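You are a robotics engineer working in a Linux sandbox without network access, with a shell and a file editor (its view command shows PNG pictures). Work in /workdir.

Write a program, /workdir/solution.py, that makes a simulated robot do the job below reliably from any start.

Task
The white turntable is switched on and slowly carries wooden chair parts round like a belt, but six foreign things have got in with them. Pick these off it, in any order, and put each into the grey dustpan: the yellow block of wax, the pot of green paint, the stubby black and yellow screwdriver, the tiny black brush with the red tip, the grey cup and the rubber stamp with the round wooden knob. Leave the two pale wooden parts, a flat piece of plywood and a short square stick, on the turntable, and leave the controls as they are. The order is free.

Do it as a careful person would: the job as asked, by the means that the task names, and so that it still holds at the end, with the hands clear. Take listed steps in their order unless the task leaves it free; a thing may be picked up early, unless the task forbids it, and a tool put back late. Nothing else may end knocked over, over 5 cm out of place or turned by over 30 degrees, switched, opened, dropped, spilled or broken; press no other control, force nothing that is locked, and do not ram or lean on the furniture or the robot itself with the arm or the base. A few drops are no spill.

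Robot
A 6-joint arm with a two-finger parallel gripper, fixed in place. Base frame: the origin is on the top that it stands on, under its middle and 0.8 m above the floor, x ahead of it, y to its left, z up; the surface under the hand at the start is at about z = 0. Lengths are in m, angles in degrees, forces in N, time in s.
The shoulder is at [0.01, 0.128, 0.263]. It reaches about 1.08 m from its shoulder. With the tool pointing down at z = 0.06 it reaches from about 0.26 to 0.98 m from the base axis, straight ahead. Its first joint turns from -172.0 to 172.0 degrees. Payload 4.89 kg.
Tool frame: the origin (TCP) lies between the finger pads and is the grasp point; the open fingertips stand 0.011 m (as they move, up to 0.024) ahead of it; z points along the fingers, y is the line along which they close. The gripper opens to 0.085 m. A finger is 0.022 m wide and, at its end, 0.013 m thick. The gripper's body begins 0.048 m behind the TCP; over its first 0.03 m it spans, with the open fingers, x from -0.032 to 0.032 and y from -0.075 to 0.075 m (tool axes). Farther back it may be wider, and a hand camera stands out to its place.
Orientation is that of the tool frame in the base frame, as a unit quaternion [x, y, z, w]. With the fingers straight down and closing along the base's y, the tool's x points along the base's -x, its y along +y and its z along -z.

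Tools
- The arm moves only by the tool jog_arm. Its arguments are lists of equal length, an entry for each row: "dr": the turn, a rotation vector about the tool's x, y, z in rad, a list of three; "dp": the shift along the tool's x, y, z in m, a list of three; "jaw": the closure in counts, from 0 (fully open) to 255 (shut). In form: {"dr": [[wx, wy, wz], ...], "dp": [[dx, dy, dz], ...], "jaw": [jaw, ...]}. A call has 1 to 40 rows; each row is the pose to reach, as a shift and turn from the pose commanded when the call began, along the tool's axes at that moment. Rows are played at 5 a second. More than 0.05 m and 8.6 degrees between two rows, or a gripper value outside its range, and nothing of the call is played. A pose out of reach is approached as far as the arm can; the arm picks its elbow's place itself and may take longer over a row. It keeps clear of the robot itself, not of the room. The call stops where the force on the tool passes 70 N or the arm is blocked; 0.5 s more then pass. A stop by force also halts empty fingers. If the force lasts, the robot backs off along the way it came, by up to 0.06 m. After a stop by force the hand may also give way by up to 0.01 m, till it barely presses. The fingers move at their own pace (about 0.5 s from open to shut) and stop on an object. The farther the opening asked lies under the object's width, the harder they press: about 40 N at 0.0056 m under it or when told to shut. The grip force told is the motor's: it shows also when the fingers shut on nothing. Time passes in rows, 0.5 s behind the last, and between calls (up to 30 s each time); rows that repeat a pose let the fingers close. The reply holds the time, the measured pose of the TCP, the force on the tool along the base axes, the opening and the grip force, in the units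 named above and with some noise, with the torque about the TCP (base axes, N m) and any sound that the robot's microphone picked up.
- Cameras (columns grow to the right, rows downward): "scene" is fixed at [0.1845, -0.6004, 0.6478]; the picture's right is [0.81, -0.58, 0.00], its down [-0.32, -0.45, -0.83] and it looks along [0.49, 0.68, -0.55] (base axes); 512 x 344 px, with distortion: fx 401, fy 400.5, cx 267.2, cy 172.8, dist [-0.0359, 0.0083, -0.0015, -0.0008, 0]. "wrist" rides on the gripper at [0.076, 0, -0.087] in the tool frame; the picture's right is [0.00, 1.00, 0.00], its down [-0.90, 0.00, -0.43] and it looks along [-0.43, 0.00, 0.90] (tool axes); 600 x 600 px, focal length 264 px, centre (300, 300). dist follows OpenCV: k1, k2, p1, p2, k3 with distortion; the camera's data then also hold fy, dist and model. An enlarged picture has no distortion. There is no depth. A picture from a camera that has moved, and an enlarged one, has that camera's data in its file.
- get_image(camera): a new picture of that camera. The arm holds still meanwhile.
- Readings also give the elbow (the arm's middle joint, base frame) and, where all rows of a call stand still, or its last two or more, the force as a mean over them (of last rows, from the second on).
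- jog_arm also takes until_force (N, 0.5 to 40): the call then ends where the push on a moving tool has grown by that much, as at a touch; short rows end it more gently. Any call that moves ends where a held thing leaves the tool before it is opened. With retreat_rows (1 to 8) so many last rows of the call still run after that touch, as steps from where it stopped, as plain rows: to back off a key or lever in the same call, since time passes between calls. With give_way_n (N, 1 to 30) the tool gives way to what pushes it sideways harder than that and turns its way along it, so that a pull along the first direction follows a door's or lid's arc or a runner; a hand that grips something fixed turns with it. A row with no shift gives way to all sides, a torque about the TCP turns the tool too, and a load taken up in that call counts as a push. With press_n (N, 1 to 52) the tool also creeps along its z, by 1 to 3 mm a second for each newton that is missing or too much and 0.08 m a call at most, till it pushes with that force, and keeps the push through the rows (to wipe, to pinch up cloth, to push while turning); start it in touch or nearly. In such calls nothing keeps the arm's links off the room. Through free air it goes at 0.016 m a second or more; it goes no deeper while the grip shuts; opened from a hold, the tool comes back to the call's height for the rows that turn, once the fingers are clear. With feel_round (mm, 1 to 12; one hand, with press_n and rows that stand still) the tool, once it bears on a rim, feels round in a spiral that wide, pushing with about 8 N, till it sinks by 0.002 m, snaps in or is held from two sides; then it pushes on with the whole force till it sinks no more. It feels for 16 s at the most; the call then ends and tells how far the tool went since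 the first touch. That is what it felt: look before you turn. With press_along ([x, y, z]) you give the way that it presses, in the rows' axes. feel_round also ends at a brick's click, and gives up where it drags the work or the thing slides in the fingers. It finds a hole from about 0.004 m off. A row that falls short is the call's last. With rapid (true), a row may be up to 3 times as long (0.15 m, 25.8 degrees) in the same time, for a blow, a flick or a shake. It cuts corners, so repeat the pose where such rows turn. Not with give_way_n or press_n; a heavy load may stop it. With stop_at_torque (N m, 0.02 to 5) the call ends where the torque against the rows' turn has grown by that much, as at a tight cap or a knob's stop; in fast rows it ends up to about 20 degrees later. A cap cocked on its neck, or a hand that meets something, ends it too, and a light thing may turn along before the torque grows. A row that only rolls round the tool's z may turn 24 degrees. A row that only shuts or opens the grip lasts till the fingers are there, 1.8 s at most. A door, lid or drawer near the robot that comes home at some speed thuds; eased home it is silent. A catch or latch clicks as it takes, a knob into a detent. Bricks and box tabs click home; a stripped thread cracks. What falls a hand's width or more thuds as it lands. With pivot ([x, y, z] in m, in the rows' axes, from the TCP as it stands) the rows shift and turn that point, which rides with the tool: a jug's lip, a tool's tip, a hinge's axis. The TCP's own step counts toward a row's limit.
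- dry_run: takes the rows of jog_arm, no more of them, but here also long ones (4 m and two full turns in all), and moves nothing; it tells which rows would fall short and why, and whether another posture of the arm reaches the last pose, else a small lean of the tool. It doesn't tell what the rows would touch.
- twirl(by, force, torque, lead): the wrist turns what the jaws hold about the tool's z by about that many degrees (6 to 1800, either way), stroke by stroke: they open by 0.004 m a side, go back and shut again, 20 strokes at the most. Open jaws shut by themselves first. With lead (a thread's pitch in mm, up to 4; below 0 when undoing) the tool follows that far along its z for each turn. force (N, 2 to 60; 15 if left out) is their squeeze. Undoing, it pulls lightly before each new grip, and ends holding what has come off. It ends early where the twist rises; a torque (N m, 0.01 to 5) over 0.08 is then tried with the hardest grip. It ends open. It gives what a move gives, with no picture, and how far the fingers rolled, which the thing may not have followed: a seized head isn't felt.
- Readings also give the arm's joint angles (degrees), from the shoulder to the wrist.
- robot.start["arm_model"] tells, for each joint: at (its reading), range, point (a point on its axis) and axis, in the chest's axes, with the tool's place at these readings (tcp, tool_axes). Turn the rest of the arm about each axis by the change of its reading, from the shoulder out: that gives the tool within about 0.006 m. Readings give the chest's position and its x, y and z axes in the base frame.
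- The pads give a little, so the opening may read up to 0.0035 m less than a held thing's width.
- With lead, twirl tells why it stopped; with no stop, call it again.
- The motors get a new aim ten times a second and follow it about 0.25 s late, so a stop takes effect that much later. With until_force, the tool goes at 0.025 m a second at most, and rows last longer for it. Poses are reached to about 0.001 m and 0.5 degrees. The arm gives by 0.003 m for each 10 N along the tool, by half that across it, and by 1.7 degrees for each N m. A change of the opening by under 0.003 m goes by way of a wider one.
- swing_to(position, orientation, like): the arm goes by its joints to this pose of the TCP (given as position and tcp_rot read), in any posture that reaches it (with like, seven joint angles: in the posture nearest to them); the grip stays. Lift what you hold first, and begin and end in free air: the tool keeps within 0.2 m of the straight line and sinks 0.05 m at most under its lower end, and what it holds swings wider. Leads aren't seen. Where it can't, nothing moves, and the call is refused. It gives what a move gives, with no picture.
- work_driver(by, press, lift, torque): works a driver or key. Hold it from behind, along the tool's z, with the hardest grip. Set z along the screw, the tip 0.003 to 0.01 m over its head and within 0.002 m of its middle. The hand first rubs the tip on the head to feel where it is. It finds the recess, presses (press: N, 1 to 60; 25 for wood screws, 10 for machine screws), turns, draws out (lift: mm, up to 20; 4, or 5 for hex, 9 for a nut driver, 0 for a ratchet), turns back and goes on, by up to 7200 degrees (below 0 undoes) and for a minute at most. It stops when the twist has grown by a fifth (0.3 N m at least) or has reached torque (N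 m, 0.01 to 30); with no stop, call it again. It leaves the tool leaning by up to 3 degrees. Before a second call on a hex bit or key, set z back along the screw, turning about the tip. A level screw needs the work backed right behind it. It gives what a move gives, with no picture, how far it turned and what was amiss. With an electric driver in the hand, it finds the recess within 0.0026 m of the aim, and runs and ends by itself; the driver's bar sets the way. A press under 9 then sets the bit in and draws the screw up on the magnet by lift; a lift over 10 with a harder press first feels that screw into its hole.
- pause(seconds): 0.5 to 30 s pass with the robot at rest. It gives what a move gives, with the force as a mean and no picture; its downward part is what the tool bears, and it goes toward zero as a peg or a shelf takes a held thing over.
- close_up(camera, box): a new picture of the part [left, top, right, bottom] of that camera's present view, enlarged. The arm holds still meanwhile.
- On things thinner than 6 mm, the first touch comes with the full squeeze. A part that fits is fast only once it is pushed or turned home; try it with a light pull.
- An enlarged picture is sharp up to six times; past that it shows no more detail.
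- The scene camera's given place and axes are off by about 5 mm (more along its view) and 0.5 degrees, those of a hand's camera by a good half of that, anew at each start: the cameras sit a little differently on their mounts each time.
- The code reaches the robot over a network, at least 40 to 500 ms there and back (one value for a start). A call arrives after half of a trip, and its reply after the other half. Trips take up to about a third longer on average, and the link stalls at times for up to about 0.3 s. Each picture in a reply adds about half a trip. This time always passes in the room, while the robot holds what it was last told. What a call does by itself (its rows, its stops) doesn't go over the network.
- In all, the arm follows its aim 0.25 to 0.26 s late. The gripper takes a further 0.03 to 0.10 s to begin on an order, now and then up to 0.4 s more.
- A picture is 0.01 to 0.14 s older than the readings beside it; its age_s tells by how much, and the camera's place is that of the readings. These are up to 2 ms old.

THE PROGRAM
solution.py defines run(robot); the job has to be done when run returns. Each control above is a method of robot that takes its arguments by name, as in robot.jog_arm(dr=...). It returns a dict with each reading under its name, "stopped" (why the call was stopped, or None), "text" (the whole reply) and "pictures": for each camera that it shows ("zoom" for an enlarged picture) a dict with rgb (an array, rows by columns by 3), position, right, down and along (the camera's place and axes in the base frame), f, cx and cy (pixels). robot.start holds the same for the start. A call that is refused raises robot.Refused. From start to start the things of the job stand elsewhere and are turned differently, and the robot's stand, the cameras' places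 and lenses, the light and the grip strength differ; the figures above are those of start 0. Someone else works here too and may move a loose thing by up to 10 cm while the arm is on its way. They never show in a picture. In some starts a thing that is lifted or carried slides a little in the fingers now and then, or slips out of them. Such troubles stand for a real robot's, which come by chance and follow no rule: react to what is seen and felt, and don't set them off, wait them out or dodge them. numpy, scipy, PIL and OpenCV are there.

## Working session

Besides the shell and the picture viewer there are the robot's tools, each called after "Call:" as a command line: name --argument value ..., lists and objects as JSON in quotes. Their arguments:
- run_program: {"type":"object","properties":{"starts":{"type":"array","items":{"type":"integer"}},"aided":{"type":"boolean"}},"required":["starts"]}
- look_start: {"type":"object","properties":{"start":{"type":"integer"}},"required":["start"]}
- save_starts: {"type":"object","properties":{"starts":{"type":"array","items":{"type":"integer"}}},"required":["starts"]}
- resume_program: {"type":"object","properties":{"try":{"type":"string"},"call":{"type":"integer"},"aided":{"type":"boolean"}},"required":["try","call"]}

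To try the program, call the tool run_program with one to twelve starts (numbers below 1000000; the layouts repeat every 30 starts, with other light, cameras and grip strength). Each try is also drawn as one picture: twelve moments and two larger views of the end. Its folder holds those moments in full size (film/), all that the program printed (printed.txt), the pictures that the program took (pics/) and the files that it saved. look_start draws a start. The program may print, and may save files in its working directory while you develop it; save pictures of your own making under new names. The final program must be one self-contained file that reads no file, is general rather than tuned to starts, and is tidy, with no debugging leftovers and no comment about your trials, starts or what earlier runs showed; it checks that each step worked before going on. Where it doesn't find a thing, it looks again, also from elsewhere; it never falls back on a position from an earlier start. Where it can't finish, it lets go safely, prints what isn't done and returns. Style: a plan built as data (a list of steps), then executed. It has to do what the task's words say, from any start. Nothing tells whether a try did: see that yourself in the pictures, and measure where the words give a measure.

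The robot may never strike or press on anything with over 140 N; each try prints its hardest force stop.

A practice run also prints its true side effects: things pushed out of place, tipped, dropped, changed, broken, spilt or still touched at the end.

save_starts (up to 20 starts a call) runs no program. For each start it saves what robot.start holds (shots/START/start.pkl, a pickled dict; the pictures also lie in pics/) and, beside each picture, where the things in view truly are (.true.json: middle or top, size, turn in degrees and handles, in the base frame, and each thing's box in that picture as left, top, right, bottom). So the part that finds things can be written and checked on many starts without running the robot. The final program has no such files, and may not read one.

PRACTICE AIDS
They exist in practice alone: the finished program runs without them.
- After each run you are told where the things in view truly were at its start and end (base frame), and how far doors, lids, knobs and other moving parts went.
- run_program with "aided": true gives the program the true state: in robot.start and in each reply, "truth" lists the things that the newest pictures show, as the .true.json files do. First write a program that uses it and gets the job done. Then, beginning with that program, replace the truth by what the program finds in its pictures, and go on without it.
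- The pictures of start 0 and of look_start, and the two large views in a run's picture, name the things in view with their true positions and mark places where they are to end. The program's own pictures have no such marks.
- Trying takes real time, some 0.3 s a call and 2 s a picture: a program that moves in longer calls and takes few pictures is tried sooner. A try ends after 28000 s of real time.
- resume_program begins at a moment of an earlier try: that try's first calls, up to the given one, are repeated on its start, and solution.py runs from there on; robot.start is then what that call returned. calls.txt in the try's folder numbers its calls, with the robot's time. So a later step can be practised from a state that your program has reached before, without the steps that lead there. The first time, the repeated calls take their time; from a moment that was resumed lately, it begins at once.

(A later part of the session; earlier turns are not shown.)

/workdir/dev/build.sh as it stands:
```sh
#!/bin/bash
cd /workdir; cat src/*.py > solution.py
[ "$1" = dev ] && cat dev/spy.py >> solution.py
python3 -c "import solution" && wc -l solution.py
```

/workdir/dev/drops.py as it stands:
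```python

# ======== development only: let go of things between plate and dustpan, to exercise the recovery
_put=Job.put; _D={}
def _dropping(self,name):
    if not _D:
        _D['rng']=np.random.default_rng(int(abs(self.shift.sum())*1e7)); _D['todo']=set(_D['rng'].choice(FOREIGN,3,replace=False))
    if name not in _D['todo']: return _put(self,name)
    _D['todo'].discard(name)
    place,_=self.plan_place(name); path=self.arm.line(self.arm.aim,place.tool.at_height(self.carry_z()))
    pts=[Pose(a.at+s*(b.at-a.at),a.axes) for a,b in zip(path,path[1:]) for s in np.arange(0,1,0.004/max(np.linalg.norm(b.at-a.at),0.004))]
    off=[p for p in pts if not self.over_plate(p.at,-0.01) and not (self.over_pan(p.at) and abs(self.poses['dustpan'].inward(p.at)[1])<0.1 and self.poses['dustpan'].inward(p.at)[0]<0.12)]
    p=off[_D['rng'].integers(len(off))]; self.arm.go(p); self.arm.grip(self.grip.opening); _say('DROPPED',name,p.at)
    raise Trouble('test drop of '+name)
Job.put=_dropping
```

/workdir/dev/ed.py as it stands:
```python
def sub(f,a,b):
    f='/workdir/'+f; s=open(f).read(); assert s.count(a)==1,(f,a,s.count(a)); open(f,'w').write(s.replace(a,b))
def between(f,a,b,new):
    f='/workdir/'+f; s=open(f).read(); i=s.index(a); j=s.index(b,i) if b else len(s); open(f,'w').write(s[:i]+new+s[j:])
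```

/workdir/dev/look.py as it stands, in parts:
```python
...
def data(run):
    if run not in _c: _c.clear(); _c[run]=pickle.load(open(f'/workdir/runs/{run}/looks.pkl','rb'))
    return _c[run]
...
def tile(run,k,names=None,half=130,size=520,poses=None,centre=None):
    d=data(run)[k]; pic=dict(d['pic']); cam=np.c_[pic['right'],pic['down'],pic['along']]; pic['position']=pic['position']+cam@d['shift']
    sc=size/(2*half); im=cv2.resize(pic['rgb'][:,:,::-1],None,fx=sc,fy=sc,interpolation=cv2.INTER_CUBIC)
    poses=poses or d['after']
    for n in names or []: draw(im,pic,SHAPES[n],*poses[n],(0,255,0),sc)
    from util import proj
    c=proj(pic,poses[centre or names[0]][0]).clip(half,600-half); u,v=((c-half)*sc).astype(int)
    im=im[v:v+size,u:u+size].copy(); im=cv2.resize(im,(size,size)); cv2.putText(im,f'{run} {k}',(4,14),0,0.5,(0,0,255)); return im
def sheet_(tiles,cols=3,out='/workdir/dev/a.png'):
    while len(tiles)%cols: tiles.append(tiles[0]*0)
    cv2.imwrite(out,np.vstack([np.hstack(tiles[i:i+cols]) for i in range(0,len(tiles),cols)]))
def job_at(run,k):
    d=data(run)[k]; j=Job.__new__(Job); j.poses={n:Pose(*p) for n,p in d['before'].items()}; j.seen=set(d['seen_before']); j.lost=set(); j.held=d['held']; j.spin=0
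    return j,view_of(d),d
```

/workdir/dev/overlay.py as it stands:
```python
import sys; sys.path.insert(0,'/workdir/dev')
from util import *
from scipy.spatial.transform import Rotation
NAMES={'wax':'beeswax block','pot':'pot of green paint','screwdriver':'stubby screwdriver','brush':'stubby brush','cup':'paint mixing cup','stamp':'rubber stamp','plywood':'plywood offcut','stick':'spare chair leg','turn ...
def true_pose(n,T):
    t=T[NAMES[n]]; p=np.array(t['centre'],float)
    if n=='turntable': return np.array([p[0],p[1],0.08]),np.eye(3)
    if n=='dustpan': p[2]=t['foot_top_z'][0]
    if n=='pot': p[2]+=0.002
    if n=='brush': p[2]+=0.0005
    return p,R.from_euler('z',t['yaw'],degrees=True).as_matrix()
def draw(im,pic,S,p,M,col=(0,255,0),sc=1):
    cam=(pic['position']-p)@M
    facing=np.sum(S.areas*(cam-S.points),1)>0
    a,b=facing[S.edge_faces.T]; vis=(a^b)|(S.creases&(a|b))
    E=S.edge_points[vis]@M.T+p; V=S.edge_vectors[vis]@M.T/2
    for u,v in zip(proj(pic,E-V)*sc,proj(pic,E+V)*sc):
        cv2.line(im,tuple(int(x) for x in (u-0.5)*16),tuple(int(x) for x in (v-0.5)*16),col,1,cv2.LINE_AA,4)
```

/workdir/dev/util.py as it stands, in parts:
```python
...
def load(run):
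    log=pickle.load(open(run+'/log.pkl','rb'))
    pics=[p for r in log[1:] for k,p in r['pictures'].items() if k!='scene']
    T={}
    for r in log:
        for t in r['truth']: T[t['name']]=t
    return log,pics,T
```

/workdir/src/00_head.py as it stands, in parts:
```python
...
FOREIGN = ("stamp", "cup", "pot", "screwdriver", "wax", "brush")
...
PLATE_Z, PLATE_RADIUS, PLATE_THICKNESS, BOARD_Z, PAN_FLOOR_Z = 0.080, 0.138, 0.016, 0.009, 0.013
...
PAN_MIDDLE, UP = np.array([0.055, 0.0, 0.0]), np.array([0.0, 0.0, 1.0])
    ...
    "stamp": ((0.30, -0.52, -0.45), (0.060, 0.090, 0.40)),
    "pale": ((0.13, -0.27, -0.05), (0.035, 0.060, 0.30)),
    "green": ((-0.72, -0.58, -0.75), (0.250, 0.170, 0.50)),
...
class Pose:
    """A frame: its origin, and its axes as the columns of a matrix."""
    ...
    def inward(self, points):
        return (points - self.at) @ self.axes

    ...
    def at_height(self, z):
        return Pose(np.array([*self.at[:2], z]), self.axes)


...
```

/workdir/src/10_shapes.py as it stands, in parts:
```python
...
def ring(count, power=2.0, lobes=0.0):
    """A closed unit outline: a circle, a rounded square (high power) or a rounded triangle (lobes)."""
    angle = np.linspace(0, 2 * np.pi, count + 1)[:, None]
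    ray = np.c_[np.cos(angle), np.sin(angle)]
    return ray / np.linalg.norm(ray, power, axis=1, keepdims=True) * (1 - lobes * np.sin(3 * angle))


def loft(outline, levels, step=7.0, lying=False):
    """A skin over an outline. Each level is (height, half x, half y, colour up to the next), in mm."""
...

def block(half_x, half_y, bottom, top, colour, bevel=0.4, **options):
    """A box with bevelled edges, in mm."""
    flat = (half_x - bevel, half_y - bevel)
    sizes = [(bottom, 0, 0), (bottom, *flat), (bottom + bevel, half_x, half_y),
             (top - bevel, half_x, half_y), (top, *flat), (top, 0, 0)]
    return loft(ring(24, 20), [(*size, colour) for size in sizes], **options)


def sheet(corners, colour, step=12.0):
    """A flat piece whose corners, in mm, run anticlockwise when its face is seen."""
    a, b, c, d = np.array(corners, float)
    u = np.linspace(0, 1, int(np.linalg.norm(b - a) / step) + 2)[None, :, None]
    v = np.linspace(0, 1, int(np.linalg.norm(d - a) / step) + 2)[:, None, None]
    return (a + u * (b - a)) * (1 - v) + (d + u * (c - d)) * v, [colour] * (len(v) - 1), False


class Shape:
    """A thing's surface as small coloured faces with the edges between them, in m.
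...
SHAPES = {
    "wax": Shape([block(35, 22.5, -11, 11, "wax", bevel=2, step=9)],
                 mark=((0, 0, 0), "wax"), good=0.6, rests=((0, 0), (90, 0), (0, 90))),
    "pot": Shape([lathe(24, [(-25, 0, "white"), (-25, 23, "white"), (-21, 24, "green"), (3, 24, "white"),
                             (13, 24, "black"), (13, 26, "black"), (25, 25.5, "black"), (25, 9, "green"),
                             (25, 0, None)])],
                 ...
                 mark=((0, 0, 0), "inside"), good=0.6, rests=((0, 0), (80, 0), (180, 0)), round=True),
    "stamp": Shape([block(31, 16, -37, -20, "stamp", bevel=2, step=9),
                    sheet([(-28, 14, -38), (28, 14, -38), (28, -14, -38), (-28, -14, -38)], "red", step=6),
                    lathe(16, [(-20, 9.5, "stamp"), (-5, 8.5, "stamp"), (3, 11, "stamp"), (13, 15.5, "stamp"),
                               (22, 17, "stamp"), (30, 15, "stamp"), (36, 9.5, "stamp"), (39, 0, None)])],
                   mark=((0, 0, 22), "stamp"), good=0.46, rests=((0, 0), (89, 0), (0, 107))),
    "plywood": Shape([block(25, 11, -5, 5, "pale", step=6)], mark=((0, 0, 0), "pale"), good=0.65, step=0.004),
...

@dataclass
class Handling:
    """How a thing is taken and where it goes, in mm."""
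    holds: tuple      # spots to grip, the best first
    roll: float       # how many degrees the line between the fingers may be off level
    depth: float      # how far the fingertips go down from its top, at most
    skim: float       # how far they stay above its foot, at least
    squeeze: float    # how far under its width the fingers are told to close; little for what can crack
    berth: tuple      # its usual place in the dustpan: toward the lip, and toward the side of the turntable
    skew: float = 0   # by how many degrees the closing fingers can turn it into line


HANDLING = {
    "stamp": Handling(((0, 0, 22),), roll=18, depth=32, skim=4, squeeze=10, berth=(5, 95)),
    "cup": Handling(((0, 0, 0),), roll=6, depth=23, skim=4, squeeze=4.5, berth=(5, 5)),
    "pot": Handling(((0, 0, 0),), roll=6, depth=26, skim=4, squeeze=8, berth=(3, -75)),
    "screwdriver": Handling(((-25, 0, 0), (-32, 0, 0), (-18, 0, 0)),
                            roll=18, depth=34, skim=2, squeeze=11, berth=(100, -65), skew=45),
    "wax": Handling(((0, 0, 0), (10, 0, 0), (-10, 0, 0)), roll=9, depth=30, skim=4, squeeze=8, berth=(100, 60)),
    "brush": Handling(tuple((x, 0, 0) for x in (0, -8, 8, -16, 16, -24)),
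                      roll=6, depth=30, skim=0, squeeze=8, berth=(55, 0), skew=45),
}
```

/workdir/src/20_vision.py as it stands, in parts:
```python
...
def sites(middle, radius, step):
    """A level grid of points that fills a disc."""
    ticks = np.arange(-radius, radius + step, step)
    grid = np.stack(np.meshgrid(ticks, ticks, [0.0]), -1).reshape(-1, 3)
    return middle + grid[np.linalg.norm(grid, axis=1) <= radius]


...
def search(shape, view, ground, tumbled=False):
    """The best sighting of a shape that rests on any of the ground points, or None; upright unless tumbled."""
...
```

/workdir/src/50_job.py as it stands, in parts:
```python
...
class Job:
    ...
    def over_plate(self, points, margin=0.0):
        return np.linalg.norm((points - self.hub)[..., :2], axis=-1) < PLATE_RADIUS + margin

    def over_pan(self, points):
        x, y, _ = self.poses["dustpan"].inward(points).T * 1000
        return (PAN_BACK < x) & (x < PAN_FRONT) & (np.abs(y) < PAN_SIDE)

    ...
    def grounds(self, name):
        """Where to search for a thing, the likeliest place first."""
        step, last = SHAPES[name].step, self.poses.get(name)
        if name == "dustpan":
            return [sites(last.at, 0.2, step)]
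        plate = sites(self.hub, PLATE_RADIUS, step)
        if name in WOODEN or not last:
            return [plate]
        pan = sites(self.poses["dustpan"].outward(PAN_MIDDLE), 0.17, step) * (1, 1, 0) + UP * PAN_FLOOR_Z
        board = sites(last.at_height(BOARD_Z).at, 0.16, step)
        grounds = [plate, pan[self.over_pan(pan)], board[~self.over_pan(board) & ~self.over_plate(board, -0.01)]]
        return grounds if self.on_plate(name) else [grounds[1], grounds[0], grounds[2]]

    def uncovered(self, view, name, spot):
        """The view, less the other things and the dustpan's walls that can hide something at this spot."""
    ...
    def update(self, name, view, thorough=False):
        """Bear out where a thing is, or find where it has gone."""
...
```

```bash
cd /workdir/dev && python3 - <<'E'
from ed import *
sub('src/10_shapes.py','''    "stamp": Shape([block(31, 16, -37, -20, "stamp", bevel=2, step=9),
                    sheet([(-28, 14, -38), (28, 14, -38), (28, -14, -38), (-28, -14, -38)], "red", step=6),
''','''    "stamp": Shape([block(31, 16, -37, -20, "stamp", bevel=2, under="rubber", step=9),
''')
between('src/10_shapes.py','def block(','def sheet(','''def block(half_x, half_y, bottom, top, colour, bevel=0.4, under=None, **options):
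    """A box with bevelled edges, in mm. Its underside may have a colour of its own."""
    flat = (half_x - bevel, half_y - bevel)
    sizes = [(bottom, *flat), (bottom + bevel, half_x, half_y), (top - bevel, half_x, half_y), (top, *flat), (top, 0, 0)]
    return loft(ring(24, 20), [(bottom, 0, 0, under or colour)] + [(*size, colour) for size in sizes], **options)


''')
sub('src/00_head.py','''    "pale": ((''','''    "rubber": ((0.79, -0.18, -0.68), (0.100, 0.060, 0.40)),
    "pale": ((''')
sub('src/10_shapes.py','rests=((0, 0), (89, 0), (0, 107))','rests=((0, 0), (89, 0), (0, 107), (0, 121))')
sub('src/10_shapes.py','Handling(((0, 0, 22),), roll=18, depth=32, skim=4, squeeze=10, berth=(5, 95)),','''Handling(((0, 0, 22), (0, 0, -6), (0, 0, -28)),
                      roll=18, depth=32, skim=4, squeeze=10, berth=(5, 95)),''')
E
OMP_NUM_THREADS=1 python3 - <<'E'
from look import *
t=[]
for k in (5,6,7,8,10,14):
    j,v,d=job_at('019_start90',k); j.lost={'stamp'}
    g=sites(np.array([0.7,-0.1,BOARD_Z]),0.16,0.005); g=g[~j.over_pan(g)&~j.over_plate(g,-0.01)]
    c=j.uncovered(v,'stamp',g.mean(0)+UP*0.01); f=search(SHAPES['stamp'],c,g,True)
    print(k,f.score,f.sight,f.pose.at*1000,f.pose.axes[2,2])
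    t.append(tile('019_start90',k,['stamp'],half=60,size=300,poses={'stamp':(f.pose.at,f.pose.axes)}))
sheet_(t,6)
# rest angles of the model
S=SHAPES['stamp']; c=S.cloud
for a in range(95,130,3):
    R=Rotation.from_euler('y',a,degrees=True).as_matrix(); z=c@R[2]; print(a,(z[c[:,2]>0].min()-z[c[:,2]<-0.019].min()).round(4),end='; ')
E
```

```text
5 0.5320756301477212 1.0 [ 737.88 -172.11   36.82] -0.5150380749100542
6 0.624049038936671 0.8746955 [ 733.94 -173.88   36.82] -0.515038074910054
7 0.6041345219979056 1.0 [ 736.41 -172.86   36.82] -0.5150380749100545
8 0.6832397218280266 0.8594162 [ 731.82 -175.11   36.82] -0.515038074910054
10 0.5436113763036651 0.9144981 [ 735.72 -174.32   36.82] -0.5150380749100539
14 0.5819797775525479 0.6039518 [ 744.46 -171.21   36.82] -0.5150380749100539
95 0.0101; 98 0.0077; 101 0.0053; 104 0.0029; 107 0.0001; 110 -0.0027; 113 -0.0056; 116 -0.0084; 119 -0.0112; 122 -0.014; 125 -0.0167; 128 -0.0194; 
```

View /workdir/dev/a.png

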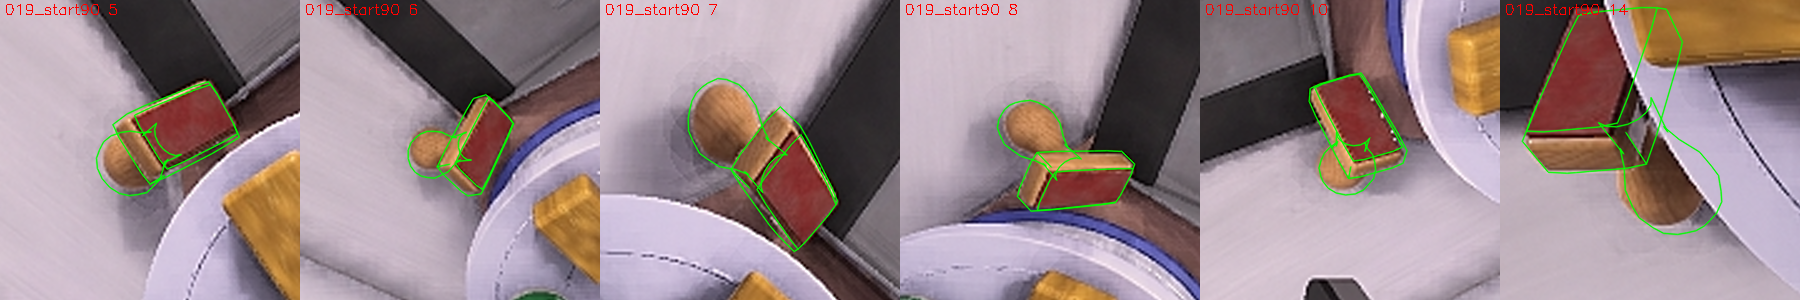

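```bash
cd /workdir/dev && sed -i 's/(0, 107), (0, 121))/(0, 107), (0, 120))/' ../src/10_shapes.py && cat > t_false.py <<'E'
from look import *
import os,collections
runs=sorted(os.path.basename(os.path.dirname(f)) for f in glob.glob('/workdir/runs/01[1-7]_*/looks.pkl'))[int(sys.argv[1])::2]
res=collections.defaultdict(list)
for run in runs:
    D=data(run); ks=[k for k,d in enumerate(D) if d['tool'][0][2]>0.3][-2:]+[4,5]
    for k in ks:
        if k>=len(D): continue
        try: j,v,d=job_at(run,k)
        except Exception as e: continue
        j.poses={n:Pose(*p) for n,p in d['after'].items()}
        if 'dustpan' not in j.poses: continue
        mid=(j.hub+j.poses['dustpan'].at)/2
        for n in FOREIGN:
            if n==d['held']: continue
            S=SHAPES[n]; g=sites(mid*(1,1,0)+UP*BOARD_Z,0.33,S.step); g=g[~j.over_pan(g)&~j.over_plate(g,-0.01)&(j.arm.wall.inward(g)[:,0]<0 if 0 else Pose(*d['wall']).inward(g)[:,0]<0)]
            j.lost=set(); c=j.uncovered(v,'none',g.mean(0)+UP*0.01); t0=time.process_time(); f=search(S,c,g,True)
            if f and f.sight>S.least_sight: res[n].append((f.score-S.good-0.12*(abs(f.pose.axes[2,2])<0.9),run,k,f.pose.at,f.pose.axes,np.linalg.norm((f.pose.at-mid)[:2])))
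pickle.dump(dict(res),open(f'false{sys.argv[1]}.pkl','wb'))
E
export OMP_NUM_THREADS=1; (timeout 560 python3 t_false.py 0 & timeout 560 python3 t_false.py 1; wait); python3 - <<'E'
from look import *
R={}
for i in (0,1):
    for n,l in pickle.load(open(f'false{i}.pkl','rb')).items(): R.setdefault(n,[]).extend(l)
t=[]
for n,l in R.items():
    l.sort(key=lambda x:-x[0]); print(n,len(l),[(round(x[0],2),round(x[5],2)) for x in l[:7]])
    for x in l[:2]: t.append(tile(x[1],x[2],[n],half=60,size=260,poses={n:x[3:5]}))
sheet_(t,6)
E
```

```text
stamp 46 [(np.float64(-0.24), np.float64(0.29)), (np.float64(-0.24), np.float64(0.29)), (np.float64(-0.24), np.float64(0.29)), (np.float64(-0.24), np.float64(0.29)), (np.float64(-0.25), np.float64(0.33)), (np.float64(-0.25), np.float64(0.29)), (np.float64(-0.26), np.float64(0.24))]
screwdriver 55 [(np.float64(-0.19), np.float64(0.31)), (np.float64(-0.21), np.float64(0.31)), (np.float64(-0.22), np.float64(0.33)), (np.float64(-0.22), np.float64(0.32)), (np.float64(-0.22), np.float64(0.32)), (np.float64(-0.22), np.float64(0.33)), (np.float64(-0.22), np.float64(0.33))]
cup 70 [(np.float64(-0.02), np.float64(0.26)), (np.float64(-0.06), np.float64(0.33)), (np.float64(-0.08), np.float64(0.12)), (np.float64(-0.09), np.float64(0.1)), (np.float64(-0.09), np.float64(0.18)), (np.float64(-0.09), np.float64(0.12)), (np.float64(-0.13), np.float64(0.3))]
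pot 5 [(np.float64(-0.24), np.float64(0.34)), (np.float64(-0.29), np.float64(0.34)), (np.float64(-0.42), np.float64(0.32)), (np.float64(-0.42), np.float64(0.3)), (np.float64(-0.42), np.float64(0.31))]
brush 8 [(np.float64(0.03), np.float64(0.33)), (np.float64(-0.0), np.float64(0.11)), (np.float64(-0.02), np.float64(0.34)), (np.float64(-0.06), np.float64(0.33)), (np.float64(-0.18), np.float64(0.08)), (np.float64(-0.2), np.float64(0.28)), (np.float64(-0.2), np.float64(0.3))]
```

View /workdir/dev/a.png

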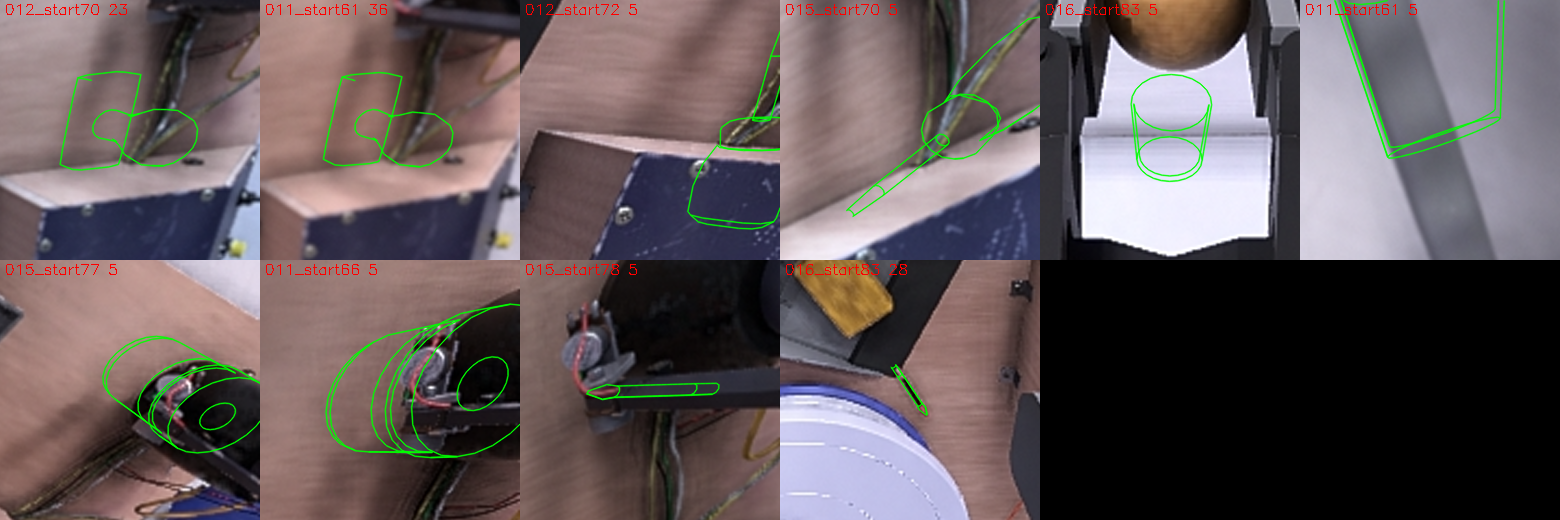

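```bash
cd /workdir/dev && python3 - <<'E'
from ed import *
between('src/10_shapes.py','@dataclass\nclass Handling:',None,'''@dataclass
class Handling:
    """How a thing is taken and where it goes, in mm."""
    holds: tuple        # spots to grip, the best first
    roll: float         # how many degrees the line between the fingers may be off level
    depth: float        # how far the fingertips go down from its top, at most
    skim: float         # how far they stay above its foot, at least
    squeeze: float      # how far under its width the fingers are told to close; little for what can crack
    berth: tuple        # its usual place in the dustpan: toward the lip, and toward the side of the turntable
    skew: float = 0     # by how many degrees the closing fingers can turn it into line
    stray: float = 260  # how far it may roll if it falls


HANDLING = {
    "stamp": Handling(((0, 0, 22), (0, 0, -6), (0, 0, -28)), roll=18, depth=32, skim=4, squeeze=10, berth=(5, 95)),
    "cup": Handling(((0, 0, 0),), roll=6, depth=23, skim=4, squeeze=4.5, berth=(5, 5)),
    "pot": Handling(((0, 0, 0),), roll=6, depth=26, skim=4, squeeze=8, berth=(3, -75)),
    "screwdriver": Handling(((-25, 0, 0), (-32, 0, 0), (-18, 0, 0)),
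                            roll=18, depth=34, skim=2, squeeze=11, berth=(100, -65), skew=45),
    "wax": Handling(((0, 0, 0), (10, 0, 0), (-10, 0, 0)), roll=9, depth=30, skim=4, squeeze=8, berth=(100, 60)),
    "brush": Handling(tuple((x, 0, 0) for x in (0, -8, 8, -16, 16, -24)),
                      roll=6, depth=30, skim=0, squeeze=8, berth=(55, 0), skew=45, stray=170),
}
''')
sub('src/50_job.py','board = sites(last.at_height(BOARD_Z).at, 0.16, step)','board = sites(last.at_height(BOARD_Z).at, HANDLING[name].stray / 1000, step)')
E
OMP_NUM_THREADS=1 python3 - <<'E'
from look import *
for run,n,ks in (('019_start90','stamp',(5,6,7)),('019_start91','cup',(8,9)),('019_start91','pot',(14,15)),('019_start92','pot',(11,12)),('019_start93','cup',(8,9)),('019_start94','cup',(11,12)),('019_start94','stamp',(5,6)),('019_start95','pot',(11,12,13,14,15,16)),('019_start95','screwdriver',(18,19))):
    j0,_,_=job_at(run,ks[0])
    for k in ks:
        j,v,d=job_at(run,k); j.poses[n]=j0.poses[n]; j.lost={n}; j.seen.discard(n); t0=time.process_time(); j.update(n,v)
        T=d['truth'].get(NAMES[n]); print(run,k,n,n in j.seen,T and ((j.poses[n].at-T['centre'])*1000).round(),T and T.get('tilt'),round(time.process_time()-t0,1))
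E
```

```text
019_start90 5 stamp False [-75. 149.  18.] 124 0.7
019_start90 6 stamp True [-5.  2.  8.] 124 0.9
019_start90 7 stamp True [-0.  1.  8.] 124 0.7
019_start91 8 cup True [-6. -0.  1.] 9 0.0
019_start91 9 cup True [-1. -1.  1.] 9 1.7
019_start91 14 pot True [ 1. -2.  5.] 16 0.2
019_start91 15 pot False [-47.  31.   5.] 16 0.4
019_start92 11 pot True [-1. -1.  1.] 0 0.0
019_start92 12 pot True [-1. -3.  1.] 0 0.0
019_start93 8 cup False [28. 18. -2.] 78 4.3
019_start93 9 cup True [-2. -1.  1.] 78 1.9
019_start94 11 cup True [1. 2. 2.] 85 1.7
019_start94 12 cup True [-0.  1.  2.] 85 2.3
019_start94 5 stamp True [-0. -0.  2.] 92 0.8
019_start94 6 stamp True [-2. -1.  2.] 92 0.8
019_start95 11 pot True [-1.  8. 10.] 0 0.5
019_start95 12 pot False [-30. 181.  81.] 0 0.1
019_start95 13 pot False [-30. 181.  81.] 0 0.2
019_start95 14 pot True [-6.  7. 10.] 0 0.3
019_start95 15 pot False [-30. 181.  81.] 0 0.2
019_start95 16 pot False [-30. 181.  81.] 0 0.3
019_start95 18 screwdriver True [ 0. -4. -6.] 43 0.2
019_start95 19 screwdriver True [ 2. -3. -6.] 43 0.3
```

```bash
cd /workdir/dev && ./build.sh dev && cat drops.py >> ../solution.py && cd .. && python3 -c "import solution"; cat > dev/summ2.py <<'E'
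import sys,glob,re
for d in sorted(glob.glob(f'/workdir/runs/{sys.argv[1]}_*'),key=lambda d:int(d.split('start')[1])):
    L=open(d+'/log.txt').read().split('\n'); out=[]; g=''
    for i,l in enumerate(L):
        if 'choose_grip' in l: g=l
        if l.startswith('put') and re.search(r'at \[ *\S+ +\S+ +0\.0[0-7]',g): out.append('LOW'+re.sub(r' +',' ',g.replace('choose_grip','').split('cpu')[0]))
        if '!!' in l: out.append(f'{i}:'+l.strip()[3:90])
    print(d.split('/')[-1],*out,sep='\n   ')
E
python3 dev/summ2.py 019 | grep -v "no room"
```

```text
1262 solution.py
019_start90
019_start91
   LOW cup at [ 0.633 -0.048 0.055] lean [-0. 0. 0.] twist 9 w 60 open 82 gap 9.0 
   LOW pot at [ 0.721 -0.19 0.054] lean [-0. 0. 0.] twist 35 w 52 open 74 gap 9.0 
   LOW brush at [ 0.666 -0.031 0.033] lean [-0. 0. 0.] twist -27 w 5 open 16 gap 6.6 
019_start92
   LOW pot at [ 0.677 -0.074 0.055] lean [ -0. -48. 0.] twist 50 w 52 open 74 gap 8.4 
   116:pick Trouble('the screwdriver slipped out of the fingers')
   LOW wax at [ 0.58 -0.089 0.035] lean [-0. 0. 0.] twist 61 w 45 open 67 gap 9.0 
   LOW brush at [0.622 0.049 0.033] lean [-0. 0. 0.] twist 16 w 5 open 16 gap 6.6 
019_start93
   LOW brush at [0.654 0.051 0.033] lean [-0. 0. 0.] twist 97 w 5 open 16 gap 6.6 
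019_start94
   LOW stamp at [0.643 0.063 0.04 ] lean [-0. 0. 0.] twist 53 w 34 open 56 gap 9.0 
   LOW cup at [0.671 0.048 0.071] lean [-0. 0. 0.] twist 22 w 45 open 67 gap 9.0 
   LOW brush at [0.712 0.032 0.04 ] lean [-0. 24. 0.] twist 78 w 6 open 20 gap 8.0 
019_start95
   LOW screwdriver at [ 0.691 -0.161 0.038] lean [-0. 0. 0.] twist 26 w 34 open 56 gap 9.0 
   LOW pot at [ 0.818 -0.346 0.056] lean [ -0. -24. 0.] twist -9 w 52 open 74 gap 9.0 
```

Call:
run_program --starts '[96,97,98,99,100,101,102]' --aided true

```text
start 96: the program ran to its end; ended at 442 s after 165 calls; force stops 0; side effects: none; picture: runs/020_start96/film.png
truly, at the start (base frame, m): beeswax block middle [0.814, -0.125, 0.091], turned -152.0 degrees; dustpan middle [0.564, -0.108, 0.041], turned 124.0 degrees; pot of green paint middle [0.891, -0.173, 0.103], turned -152.0 degrees; stubby screwdriver middle [0.97, -0.131, 0.096], turned -152.0 degrees; stubby brush middle [0.979, -0.054, 0.082], turned -82.0 degrees; paint mixing cup middle [0.879, 0.017, 0.103], turned -151.0 degrees; rubber stamp middle [0.795, -0.036, 0.119], turned 25.0 degrees
truly, at the end (base frame, m): beeswax block middle [0.551, 0.001, 0.024], turned -136.0 degrees; dustpan middle [0.57, -0.092, 0.041], turned 119.0 degrees; pot of green paint middle [0.499, -0.126, 0.036], turned 151.0 degrees; stubby screwdriver middle [0.653, -0.074, 0.064], turned -160.0 degrees; stubby brush middle [0.579, -0.075, 0.015], turned -89.0 degrees; paint mixing cup middle [0.556, -0.081, 0.035], turned -166.0 degrees; rubber stamp middle [0.622, -0.044, 0.028], turned 31.0 degrees; lid of the green paint middle [0.499, -0.126, 0.057], turned 151.0 degrees; teach arm upper link middle [0.533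, 0.192, 0.127], turned to -0.0 degrees (shut 0.0, open 60.0); teach arm fore link middle [0.545, 0.168, 0.09], turned to 0.0 degrees (shut 0.0, open 100.0); red wrist wire middle [0.527, 0.165, 0.048]; teach arm hand middle [0.53, 0.175, 0.038], turned to 0.0 degrees (shut 0.0, open 110.0); teach arm swivel middle [0.534, 0.227, 0.085], turned to -0.0 degrees (shut 0.0, open -45.0); yellow signal wire middle [0.585, 0.22, 0.068]; grey signal wire middle [0.59, 0.218, 0.064]; green signal wire middle [0.584, 0.227, 0.063]
truly, parts that move: turntable plate turns from 0 (shut) to 90 (open) degrees: -17.2 at the start, -17.3 to -16.8 on the way, -16.8 at the end; teach arm upper link turns from 0 (shut) to 60 (open) degrees: -0 at the start, -0 to -0 on the way, -0 at the end; teach arm fore link turns from 0 (shut) to 100 (open) degrees: 0 at the start, 0 to 0 on the way, 0 at the end; teach arm swivel turns from 0 (shut) to -45 (open) degrees: -0 at the start, -0 to -0 on the way, -0 at the end; teach arm hand turns from 0 (shut) to 110 (open) degrees: 0 at the start, 0 to 0 on the way, 0 at the end; turntable knob turns from -135 (shut) to 135 (open) degrees: 25 at the start, 25 to 25 on the way, 25 at the end; yellow play button slides from 0 (shut) to 1 (open) mm: -0 at the start, -0 to -0 on the way, -0 at the end; power switch turns from 0 (shut) to 28 (open) degrees: 28 at the start, 28 to 28 on the way, 28 at the end
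put: test drop of stamp
pick: the fingers did not close on the stamp
pick: the fingers did not close on the stamp
put: test drop of screwdriver
pick: the fingers did not close on the brush
put: test drop of brush
Not done: the brush was not seen in the dustpan.

start 97: the program ran to its end; ended at 739 s after 177 calls; force stops 0; side effects: none; picture: runs/020_start97/film.png
truly, at the start (base frame, m): beeswax block middle [0.814, -0.125, 0.091], turned -152.0 degrees; dustpan middle [0.581, -0.096, 0.041], turned 119.0 degrees; pot of green paint middle [0.891, -0.173, 0.103], turned -152.0 degrees; stubby screwdriver middle [0.97, -0.131, 0.096], turned -152.0 degrees; stubby brush middle [0.957, -0.017, 0.082], turned 29.0 degrees; paint mixing cup middle [0.897, 0.007, 0.103], turned -152.0 degrees; rubber stamp middle [0.818, -0.035, 0.119], turned -152.0 degrees; grey elbow wire middle [0.538, 0.176, 0.146]; red elbow wire middle [0.537, 0.18, 0.147]; green elbow wire middle [0.535, 0.182, 0.142]; lid of the green paint middle [0.891, -0.173, 0.124], turned -152.0 degrees; teach arm upper link middle [0.533, 0.192, 0.127], turned to -0.0 degrees (shut 0.0, open 60.0); teach arm fore link middle [0.545, 0.168, 0.09], turned to 0.0 degrees (shut 0.0, open 100.0); plywood offcut middle [0.883, -0.088, 0.085], turned -152.0 degrees; turntable plate middle [0.894, -0.083, 0.072], turned to -17.2 degrees (shut 0.0, open 90.0); red wrist wire middle [0.527, 0.165, 0.048]
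truly, at the end (base frame, m): beeswax block middle [0.722, -0.084, 0.08], turned -162.0 degrees; dustpan middle [0.581, -0.096, 0.041], turned 119.0 degrees; pot of green paint middle [0.525, -0.121, 0.036], turned -163.0 degrees; stubby screwdriver middle [0.482, -0.038, 0.03], turned -165.0 degrees; stubby brush middle [0.675, -0.076, 0.015], turned -126.0 degrees; paint mixing cup middle [0.744, -0.022, 0.032], turned -116.0 degrees; rubber stamp middle [0.655, -0.041, 0.052], turned 122.0 degrees; lid of the green paint middle [0.525, -0.121, 0.057], turned -163.0 degrees; teach arm upper link middle [0.533, 0.192, 0.127], turned to -0.0 degrees (shut 0.0, open 60.0); teach arm fore link middle [0.545, 0.168, 0.09], turned to 0.0 degrees (shut 0.0, open 100.0); red wrist wire middle [0.527, 0.165, 0.048]; teach arm hand middle [0.53, 0.175, 0.038], turned to 0.0 degrees (shut 0.0, open 110.0); teach arm swivel middle [0.534, 0.227, 0.085], turned to -0.0 degrees (shut 0.0, open -45.0); yellow signal wire middle [0.585, 0.22, 0.068]; grey signal wire middle [0.59, 0.218, 0.064]; green signal wire middle [0.584, 0.227, 0.063]
truly, parts that move: teach arm upper link turns from 0 (shut) to 60 (open) degrees: -0 at the start, -0 to -0 on the way, -0 at the end; teach arm fore link turns from 0 (shut) to 100 (open) degrees: 0 at the start, 0 to 0 on the way, 0 at the end; turntable plate turns from 0 (shut) to 90 (open) degrees: -17.2 at the start, -17.3 to -16.8 on the way, -16.8 at the end; teach arm swivel turns from 0 (shut) to -45 (open) degrees: -0 at the start, -0 to -0 on the way, -0 at the end; teach arm hand turns from 0 (shut) to 110 (open) degrees: 0 at the start, 0 to 0 on the way, 0 at the end; turntable knob turns from -135 (shut) to 135 (open) degrees: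 25 at the start, 25 to 25 on the way, 25 at the end; yellow play button slides from 0 (shut) to 1 (open) mm: -0 at the start, -0 to -0 on the way, -0 at the end
put: test drop of cup
put: test drop of wax
put: test drop of brush
pick: there is no room to grip the wax
pick: there is no room to grip the wax
pick: there is no room to grip the wax
pick: there is no room to grip the wax
Not done: the cup was not seen in the dustpan.
Not done: the wax was not seen in the dustpan.

start 98: the program ran to its end; ended at 381 s after 136 calls; force stops 0; side effects: green paint/cap was dropped, not set down; picture: runs/020_start98/film.png
truly, at the start (base frame, m): beeswax block middle [0.779, -0.089, 0.091], turned -152.0 degrees; dustpan middle [0.529, -0.066, 0.044], turned 43.0 degrees; pot of green paint middle [0.855, -0.137, 0.103], turned -152.0 degrees; stubby screwdriver middle [0.935, -0.095, 0.096], turned -152.0 degrees; stubby brush middle [0.938, -0.005, 0.082], turned -152.0 degrees; paint mixing cup middle [0.862, 0.043, 0.103], turned -152.0 degrees; rubber stamp middle [0.787, 0.019, 0.119], turned -81.0 degrees; lid of the green paint middle [0.855, -0.137, 0.124], turned -152.0 degrees; plywood offcut middle [0.848, -0.053, 0.085], turned -152.0 degrees; turntable plate middle [0.859, -0.047, 0.072], turned to -17.2 degrees (shut 0.0, open 90.0); spare chair leg middle [0.889, -0.051, 0.085], turned -152.0 degrees
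truly, at the end (base frame, m): beeswax block middle [0.706, -0.097, 0.033], turned 177.0 degrees; dustpan middle [0.527, -0.067, 0.041], turned 43.0 degrees; pot of green paint middle [0.663, -0.045, 0.039], turned 177.0 degrees; stubby screwdriver middle [0.556, 0.029, 0.03], turned -63.0 degrees; stubby brush middle [0.59, -0.037, 0.015], turned 148.0 degrees; paint mixing cup middle [0.526, -0.024, 0.035], turned -23.0 degrees; rubber stamp middle [0.595, -0.12, 0.052], turned -130.0 degrees; lid of the green paint middle [0.662, -0.046, 0.06], turned 177.0 degrees; grey elbow wire middle [0.503, 0.212, 0.146]; red elbow wire middle [0.501, 0.216, 0.147]; green elbow wire middle [0.5, 0.217, 0.142]; teach arm upper link middle [0.498, 0.227, 0.127], turned to -0.0 degrees (shut 0.0, open 60.0); teach arm fore link middle [0.51, 0.203, 0.09], turned to 0.0 degrees (shut 0.0, open 100.0); red wrist wire middle [0.492, 0.201, 0.048]; teach arm hand middle [0.495, 0.21, 0.038], turned to 0.0 degrees (shut 0.0, open 110.0); teach arm swivel middle [0.498, 0.262, 0.085], turned to -0.0 degrees (shut 0.0, open -45.0)
truly, parts that move: turntable plate turns from 0 (shut) to 90 (open) degrees: -17.2 at the start, -17.3 to -16.8 on the way, -16.8 at the end; teach arm upper link turns from 0 (shut) to 60 (open) degrees: -0 at the start, -0 to -0 on the way, -0 at the end; teach arm fore link turns from 0 (shut) to 100 (open) degrees: 0 at the start, 0 to 0 on the way, 0 at the end; teach arm swivel turns from 0 (shut) to -45 (open) degrees: -0 at the start, -0 to -0 on the way, -0 at the end; teach arm hand turns from 0 (shut) to 110 (open) degrees: 0 at the start, 0 to 0 on the way, 0 at the end; turntable knob turns from -135 (shut) to 135 (open) degrees: 25 at the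 start, 25 to 25 on the way, 25 at the end; yellow play button slides from 0 (shut) to 1 (open) mm: -0 at the start, -0 to -0 on the way, -0 at the end
put: the cup slipped out of the fingers
put: test drop of pot
put: test drop of screwdriver
put: test drop of wax
pick: there is no room to grip the wax
pick: there is no room to grip the wax
pick: there is no room to grip the wax
pick: there is no room to grip the wax
Not done: the wax was not seen in the dustpan.

start 99: the program ran to its end; ended at 468 s after 119 calls; force stops 0; side effects: green paint/cap was dropped, not set down; picture: runs/020_start99/film.png
truly, at the start (base frame, m): beeswax block middle [0.779, -0.089, 0.091], turned -152.0 degrees; dustpan middle [0.597, -0.079, 0.041], turned 115.0 degrees; pot of green paint middle [0.855, -0.137, 0.103], turned -152.0 degrees; stubby screwdriver middle [0.935, -0.095, 0.096], turned -152.0 degrees; stubby brush middle [0.906, 0.002, 0.082], turned -166.0 degrees; paint mixing cup middle [0.836, 0.054, 0.103], turned 14.0 degrees; rubber stamp middle [0.773, -0.023, 0.119], turned 41.0 degrees; grey elbow wire middle [0.503, 0.212, 0.146]; red elbow wire middle [0.501, 0.216, 0.147]; green elbow wire middle [0.5, 0.217, 0.142]; teach arm upper link middle [0.498, 0.227, 0.127], turned to -0.0 degrees (shut 0.0, open 60.0); teach arm fore link middle [0.51, 0.203, 0.09], turned to 0.0 degrees (shut 0.0, open 100.0); red wrist wire middle [0.492, 0.201, 0.048]; teach arm hand middle [0.495, 0.21, 0.038], turned to 0.0 degrees (shut 0.0, open 110.0); teach arm swivel middle [0.498, 0.262, 0.085], turned to -0.0 degrees (shut 0.0, open -45.0); yellow signal wire middle [0.55, 0.255, 0.068]
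truly, at the end (base frame, m): beeswax block middle [0.675, -0.045, 0.044], turned -89.0 degrees; dustpan middle [0.597, -0.079, 0.041], turned 115.0 degrees; pot of green paint middle [0.684, -0.12, 0.033], turned -148.0 degrees; stubby screwdriver middle [0.677, -0.016, 0.026], turned -56.0 degrees; stubby brush middle [0.556, -0.011, 0.016], turned 160.0 degrees; paint mixing cup middle [0.596, -0.062, 0.035], turned 23.0 degrees; rubber stamp middle [0.634, -0.043, 0.052], turned 99.0 degrees; grey elbow wire middle [0.503, 0.212, 0.146]; red elbow wire middle [0.501, 0.216, 0.147]; green elbow wire middle [0.5, 0.217, 0.142]; lid of the green paint middle [0.684, -0.12, 0.054], turned -148.0 degrees; teach arm upper link middle [0.498, 0.227, 0.127], turned to -0.0 degrees (shut 0.0, open 60.0); teach arm fore link middle [0.51, 0.203, 0.09], turned to 0.0 degrees (shut 0.0, open 100.0); red wrist wire middle [0.492, 0.201, 0.048]; teach arm hand middle [0.495, 0.21, 0.038], turned to 0.0 degrees (shut 0.0, open 110.0); teach arm swivel middle [0.498, 0.262, 0.085], turned to -0.0 degrees (shut 0.0, open -45.0)
truly, parts that move: teach arm upper link turns from 0 (shut) to 60 (open) degrees: -0 at the start, -0 to -0 on the way, -0 at the end; teach arm fore link turns from 0 (shut) to 100 (open) degrees: 0 at the start, 0 to 0 on the way, 0 at the end; teach arm hand turns from 0 (shut) to 110 (open) degrees: 0 at the start, 0 to 0 on the way, 0 at the end; teach arm swivel turns from 0 (shut) to -45 (open) degrees: -0 at the start, -0 to -0 on the way, -0 at the end; turntable plate turns from 0 (shut) to 90 (open) degrees: -17.2 at the start, -17.2 to -16.7 on the way, -17 at the end; turntable knob turns from -135 (shut) to 135 (open) degrees: 25 at the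 start, 25 to 25 on the way, 25 at the end; yellow play button slides from 0 (shut) to 1 (open) mm: -0 at the start, -0 to -0 on the way, -0 at the end; power switch turns from 0 (shut) to 28 (open) degrees: 28 at the start, 28 to 28 on the way, 28 at the end
put: test drop of pot
put: test drop of screwdriver
put: test drop of wax
pick: there is no room to grip the pot
pick: there is no room to grip the pot
pick: there is no room to grip the pot
pick: there is no room to grip the pot
Not done: the pot was not seen in the dustpan.

start 100: the program ran to its end; ended at 471 s after 176 calls; force stops 0; side effects: green paint/cap was dropped, not set down; picture: runs/020_start100/film.png
truly, at the start (base frame, m): beeswax block middle [0.744, -0.054, 0.091], turned -152.0 degrees; dustpan middle [0.492, -0.043, 0.041], turned -38.0 degrees; pot of green paint middle [0.82, -0.102, 0.103], turned -152.0 degrees; stubby screwdriver middle [0.906, -0.081, 0.096], turned 36.0 degrees; stubby brush middle [0.915, 0.016, 0.082], turned -37.0 degrees; paint mixing cup middle [0.827, 0.078, 0.103], turned -152.0 degrees; rubber stamp middle [0.747, 0.036, 0.119], turned -152.0 degrees
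truly, at the end (base frame, m): beeswax block middle [0.6, -0.061, 0.024], turned -128.0 degrees; dustpan middle [0.492, -0.043, 0.041], turned -38.0 degrees; pot of green paint middle [0.451, -0.1, 0.036], turned -92.0 degrees; stubby screwdriver middle [0.521, -0.148, 0.03], turned -99.0 degrees; stubby brush middle [0.63, -0.121, 0.014], turned -42.0 degrees; paint mixing cup middle [0.505, -0.042, 0.035], turned -136.0 degrees; rubber stamp middle [0.549, 0.01, 0.052], turned 175.0 degrees; lid of the green paint middle [0.451, -0.1, 0.057], turned -92.0 degrees; teach arm fore link middle [0.475, 0.238, 0.09], turned to 0.0 degrees (shut 0.0, open 100.0); teach arm upper link middle [0.463, 0.262, 0.127], turned to -0.0 degrees (shut 0.0, open 60.0); plywood offcut middle [0.813, -0.018, 0.085], turned -152.0 degrees; turntable plate middle [0.823, -0.012, 0.072], turned to -17.1 degrees (shut 0.0, open 90.0); red wrist wire middle [0.457, 0.236, 0.048]; spare chair leg middle [0.853, -0.016, 0.085], turned -152.0 degrees; teach arm hand middle [0.46, 0.246, 0.038], turned to 0.0 degrees (shut 0.0, open 110.0); teach arm swivel middle [0.463, 0.297, 0.085], turned to -0.0 degrees (shut 0.0, open -45.0)
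truly, parts that move: turntable plate turns from 0 (shut) to 90 (open) degrees: -17.2 at the start, -17.3 to -17 on the way, -17.1 at the end; teach arm upper link turns from 0 (shut) to 60 (open) degrees: -0 at the start, -0 to -0 on the way, -0 at the end; teach arm fore link turns from 0 (shut) to 100 (open) degrees: 0 at the start, 0 to 0 on the way, 0 at the end; teach arm hand turns from 0 (shut) to 110 (open) degrees: 0 at the start, 0 to 0 on the way, 0 at the end; teach arm swivel turns from 0 (shut) to -45 (open) degrees: -0 at the start, -0 to -0 on the way, -0 at the end; turntable knob turns from -135 (shut) to 135 (open) degrees: 25 at the start, 25 to 25 on the way, 25 at the end; yellow play button slides from 0 (shut) to 1 (open) mm: -0 at the start, -0 to -0 on the way, -0 at the end
put: test drop of pot
put: test drop of wax
put: test drop of brush
pick: the fingers did not close on the brush
pick: the fingers did not close on the brush
pick: the fingers did not close on the brush
pick: the fingers did not close on the brush
Not done: the brush was not seen in the dustpan.

start 101: the program ran to its end; ended at 503 s after 160 calls; force stops 0; side effects: none; picture: runs/020_start101/film.png
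truly, at the start (base frame, m): beeswax block middle [0.779, -0.089, 0.091], turned -152.0 degrees; dustpan middle [0.533, -0.159, 0.041], turned 51.0 degrees; pot of green paint middle [0.855, -0.137, 0.103], turned -152.0 degrees; stubby screwdriver middle [0.935, -0.095, 0.096], turned -152.0 degrees; stubby brush middle [0.938, -0.005, 0.082], turned -152.0 degrees; paint mixing cup middle [0.862, 0.043, 0.103], turned -152.0 degrees; rubber stamp middle [0.782, 0.001, 0.119], turned -152.0 degrees; grey elbow wire middle [0.503, 0.212, 0.146]; red elbow wire middle [0.501, 0.216, 0.147]; teach arm upper link middle [0.498, 0.227, 0.127], turned to -0.0 degrees (shut 0.0, open 60.0); teach arm fore link middle [0.51, 0.203, 0.09], turned to 0.0 degrees (shut 0.0, open 100.0); yellow signal wire middle [0.55, 0.255, 0.068]; grey signal wire middle [0.555, 0.254, 0.064]; teach arm swivel middle [0.498, 0.262, 0.085], turned to -0.0 degrees (shut 0.0, open -45.0); green signal wire middle [0.548, 0.262, 0.063]; red wrist wire middle [0.492, 0.201, 0.048]
truly, at the end (base frame, m): beeswax block middle [0.638, -0.135, 0.024], turned 110.0 degrees; dustpan middle [0.533, -0.159, 0.041], turned 51.0 degrees; pot of green paint middle [0.487, -0.114, 0.036], turned -171.0 degrees; stubby screwdriver middle [0.545, -0.053, 0.027], turned -56.0 degrees; stubby brush middle [0.568, -0.116, 0.015], turned -69.0 degrees; paint mixing cup middle [0.732, 0.047, 0.033], turned 28.0 degrees; rubber stamp middle [0.6, -0.2, 0.052], turned -154.0 degrees; lid of the green paint middle [0.487, -0.114, 0.057], turned -171.0 degrees; teach arm fore link middle [0.51, 0.203, 0.09], turned to 0.0 degrees (shut 0.0, open 100.0); teach arm upper link middle [0.498, 0.227, 0.127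], turned to -0.0 degrees (shut 0.0, open 60.0); plywood offcut middle [0.848, -0.053, 0.085], turned -152.0 degrees; turntable plate middle [0.859, -0.047, 0.072], turned to -17.2 degrees (shut 0.0, open 90.0); red wrist wire middle [0.492, 0.201, 0.048]; spare chair leg middle [0.889, -0.051, 0.085], turned -152.0 degrees; teach arm hand middle [0.495, 0.21, 0.038], turned to 0.0 degrees (shut 0.0, open 110.0); teach arm swivel middle [0.498, 0.262, 0.085], turned to -0.0 degrees (shut 0.0, open -45.0)
truly, parts that move: teach arm upper link turns from 0 (shut) to 60 (open) degrees: -0 at the start, -0 to -0 on the way, -0 at the end; teach arm fore link turns from 0 (shut) to 100 (open) degrees: 0 at the start, 0 to 0 on the way, 0 at the end; teach arm swivel turns from 0 (shut) to -45 (open) degrees: -0 at the start, -0 to -0 on the way, -0 at the end; turntable plate turns from 0 (shut) to 90 (open) degrees: -17.2 at the start, -17.3 to -17.1 on the way, -17.2 at the end; teach arm hand turns from 0 (shut) to 110 (open) degrees: 0 at the start, 0 to 0 on the way, 0 at the end; turntable knob turns from -135 (shut) to 135 (open) degrees: 25 at the start, 25 to 25 on the way, 25 at the end; yellow play button slides from 0 (shut) to 1 (open) mm: -0 at the start, -0 to -0 on the way, -0 at the end
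put: test drop of cup
put: test drop of screwdriver
put: test drop of wax
pick: the hand met something on its way down to the wax
pick: there is no room to grip the cup
pick: there is no room to grip the cup
pick: there is no room to grip the cup
pick: there is no room to grip the cup
Not done: the cup was not seen in the dustpan.

start 102: the program ran to its end; ended at 391 s after 150 calls; force stops 0; side effects: green paint/cap was dropped, not set down; picture: runs/020_start102/film.png
truly, at the start (base frame, m): beeswax block middle [0.744, -0.054, 0.091], turned -152.0 degrees; dustpan middle [0.563, -0.022, 0.041], turned 76.0 degrees; pot of green paint middle [0.82, -0.102, 0.103], turned -152.0 degrees; stubby screwdriver middle [0.899, -0.06, 0.096], turned -152.0 degrees; stubby brush middle [0.919, 0.015, 0.082], turned 168.0 degrees; paint mixing cup middle [0.813, 0.086, 0.103], turned 105.0 degrees; rubber stamp middle [0.747, 0.036, 0.119], turned -152.0 degrees; teach arm upper link middle [0.463, 0.262, 0.127], turned to -0.0 degrees (shut 0.0, open 60.0); teach arm swivel middle [0.463, 0.297, 0.085], turned to -0.0 degrees (shut 0.0, open -45.0); teach arm fore link middle [0.475, 0.238, 0.09], turned to 0.0 degrees (shut 0.0, open 100.0); lid of the red paint middle [0.237, 0.301, 0.045], turned -135.0 degrees; lid of the blue paint middle [0.18, 0.244, 0.045], turned -135.0 degrees; pot of red paint middle [0.237, 0.301, 0.024], turned -135.0 degrees; yellow signal wire middle [0.514, 0.291, 0.068]; green signal wire middle [0.513, 0.297, 0.063]; teach arm hand middle [0.46, 0.246, 0.038], turned to 0.0 degrees (shut 0.0, open 110.0)
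truly, at the end (base frame, m): beeswax block middle [0.651, -0.047, 0.081], turned -159.0 degrees; dustpan middle [0.563, -0.019, 0.041], turned 75.0 degrees; pot of green paint middle [0.651, -0.05, 0.036], turned -149.0 degrees; stubby screwdriver middle [0.533, 0.089, 0.03], turned 166.0 degrees; stubby brush middle [0.588, -0.016, 0.015], turned -165.0 degrees; paint mixing cup middle [0.518, 0.001, 0.035], turned 148.0 degrees; rubber stamp middle [0.617, 0.036, 0.052], turned -177.0 degrees; lid of the green paint middle [0.651, -0.05, 0.057], turned -149.0 degrees; teach arm upper link middle [0.463, 0.262, 0.127], turned to -0.0 degrees (shut 0.0, open 60.0); teach arm fore link middle [0.475, 0.238, 0.09], turned to 0.0 degrees (shut 0.0, open 100.0); red wrist wire middle [0.457, 0.236, 0.048]; plywood offcut middle [0.813, -0.018, 0.085], turned -152.0 degrees; yellow signal wire middle [0.514, 0.291, 0.068]; teach arm swivel middle [0.463, 0.297, 0.085], turned to -0.0 degrees (shut 0.0, open -45.0); grey signal wire middle [0.519, 0.289, 0.064]; teach arm hand middle [0.46, 0.246, 0.038], turned to 0.0 degrees (shut 0.0, open 110.0)
truly, parts that move: teach arm upper link turns from 0 (shut) to 60 (open) degrees: -0 at the start, -0 to -0 on the way, -0 at the end; teach arm swivel turns from 0 (shut) to -45 (open) degrees: -0 at the start, -0 to -0 on the way, -0 at the end; teach arm fore link turns from 0 (shut) to 100 (open) degrees: 0 at the start, 0 to 0 on the way, 0 at the end; teach arm hand turns from 0 (shut) to 110 (open) degrees: 0 at the start, 0 to 0 on the way, 0 at the end; turntable plate turns from 0 (shut) to 90 (open) degrees: -17.2 at the start, -17.3 to -16.3 on the way, -16.7 at the end; turntable knob turns from -135 (shut)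 to 135 (open) degrees: 25 at the start, 25 to 25 on the way, 25 at the end; yellow play button slides from 0 (shut) to 1 (open) mm: -0 at the start, -0 to -0 on the way, -0 at the end; power switch turns from 0 (shut) to 28 (open) degrees: 28 at the start, 28 to 28 on the way, 28 at the end
put: test drop of stamp
put: test drop of pot
put: test drop of wax
pick: the fingers did not close on the brush
Not done: the pot was not seen in the dustpan.
```

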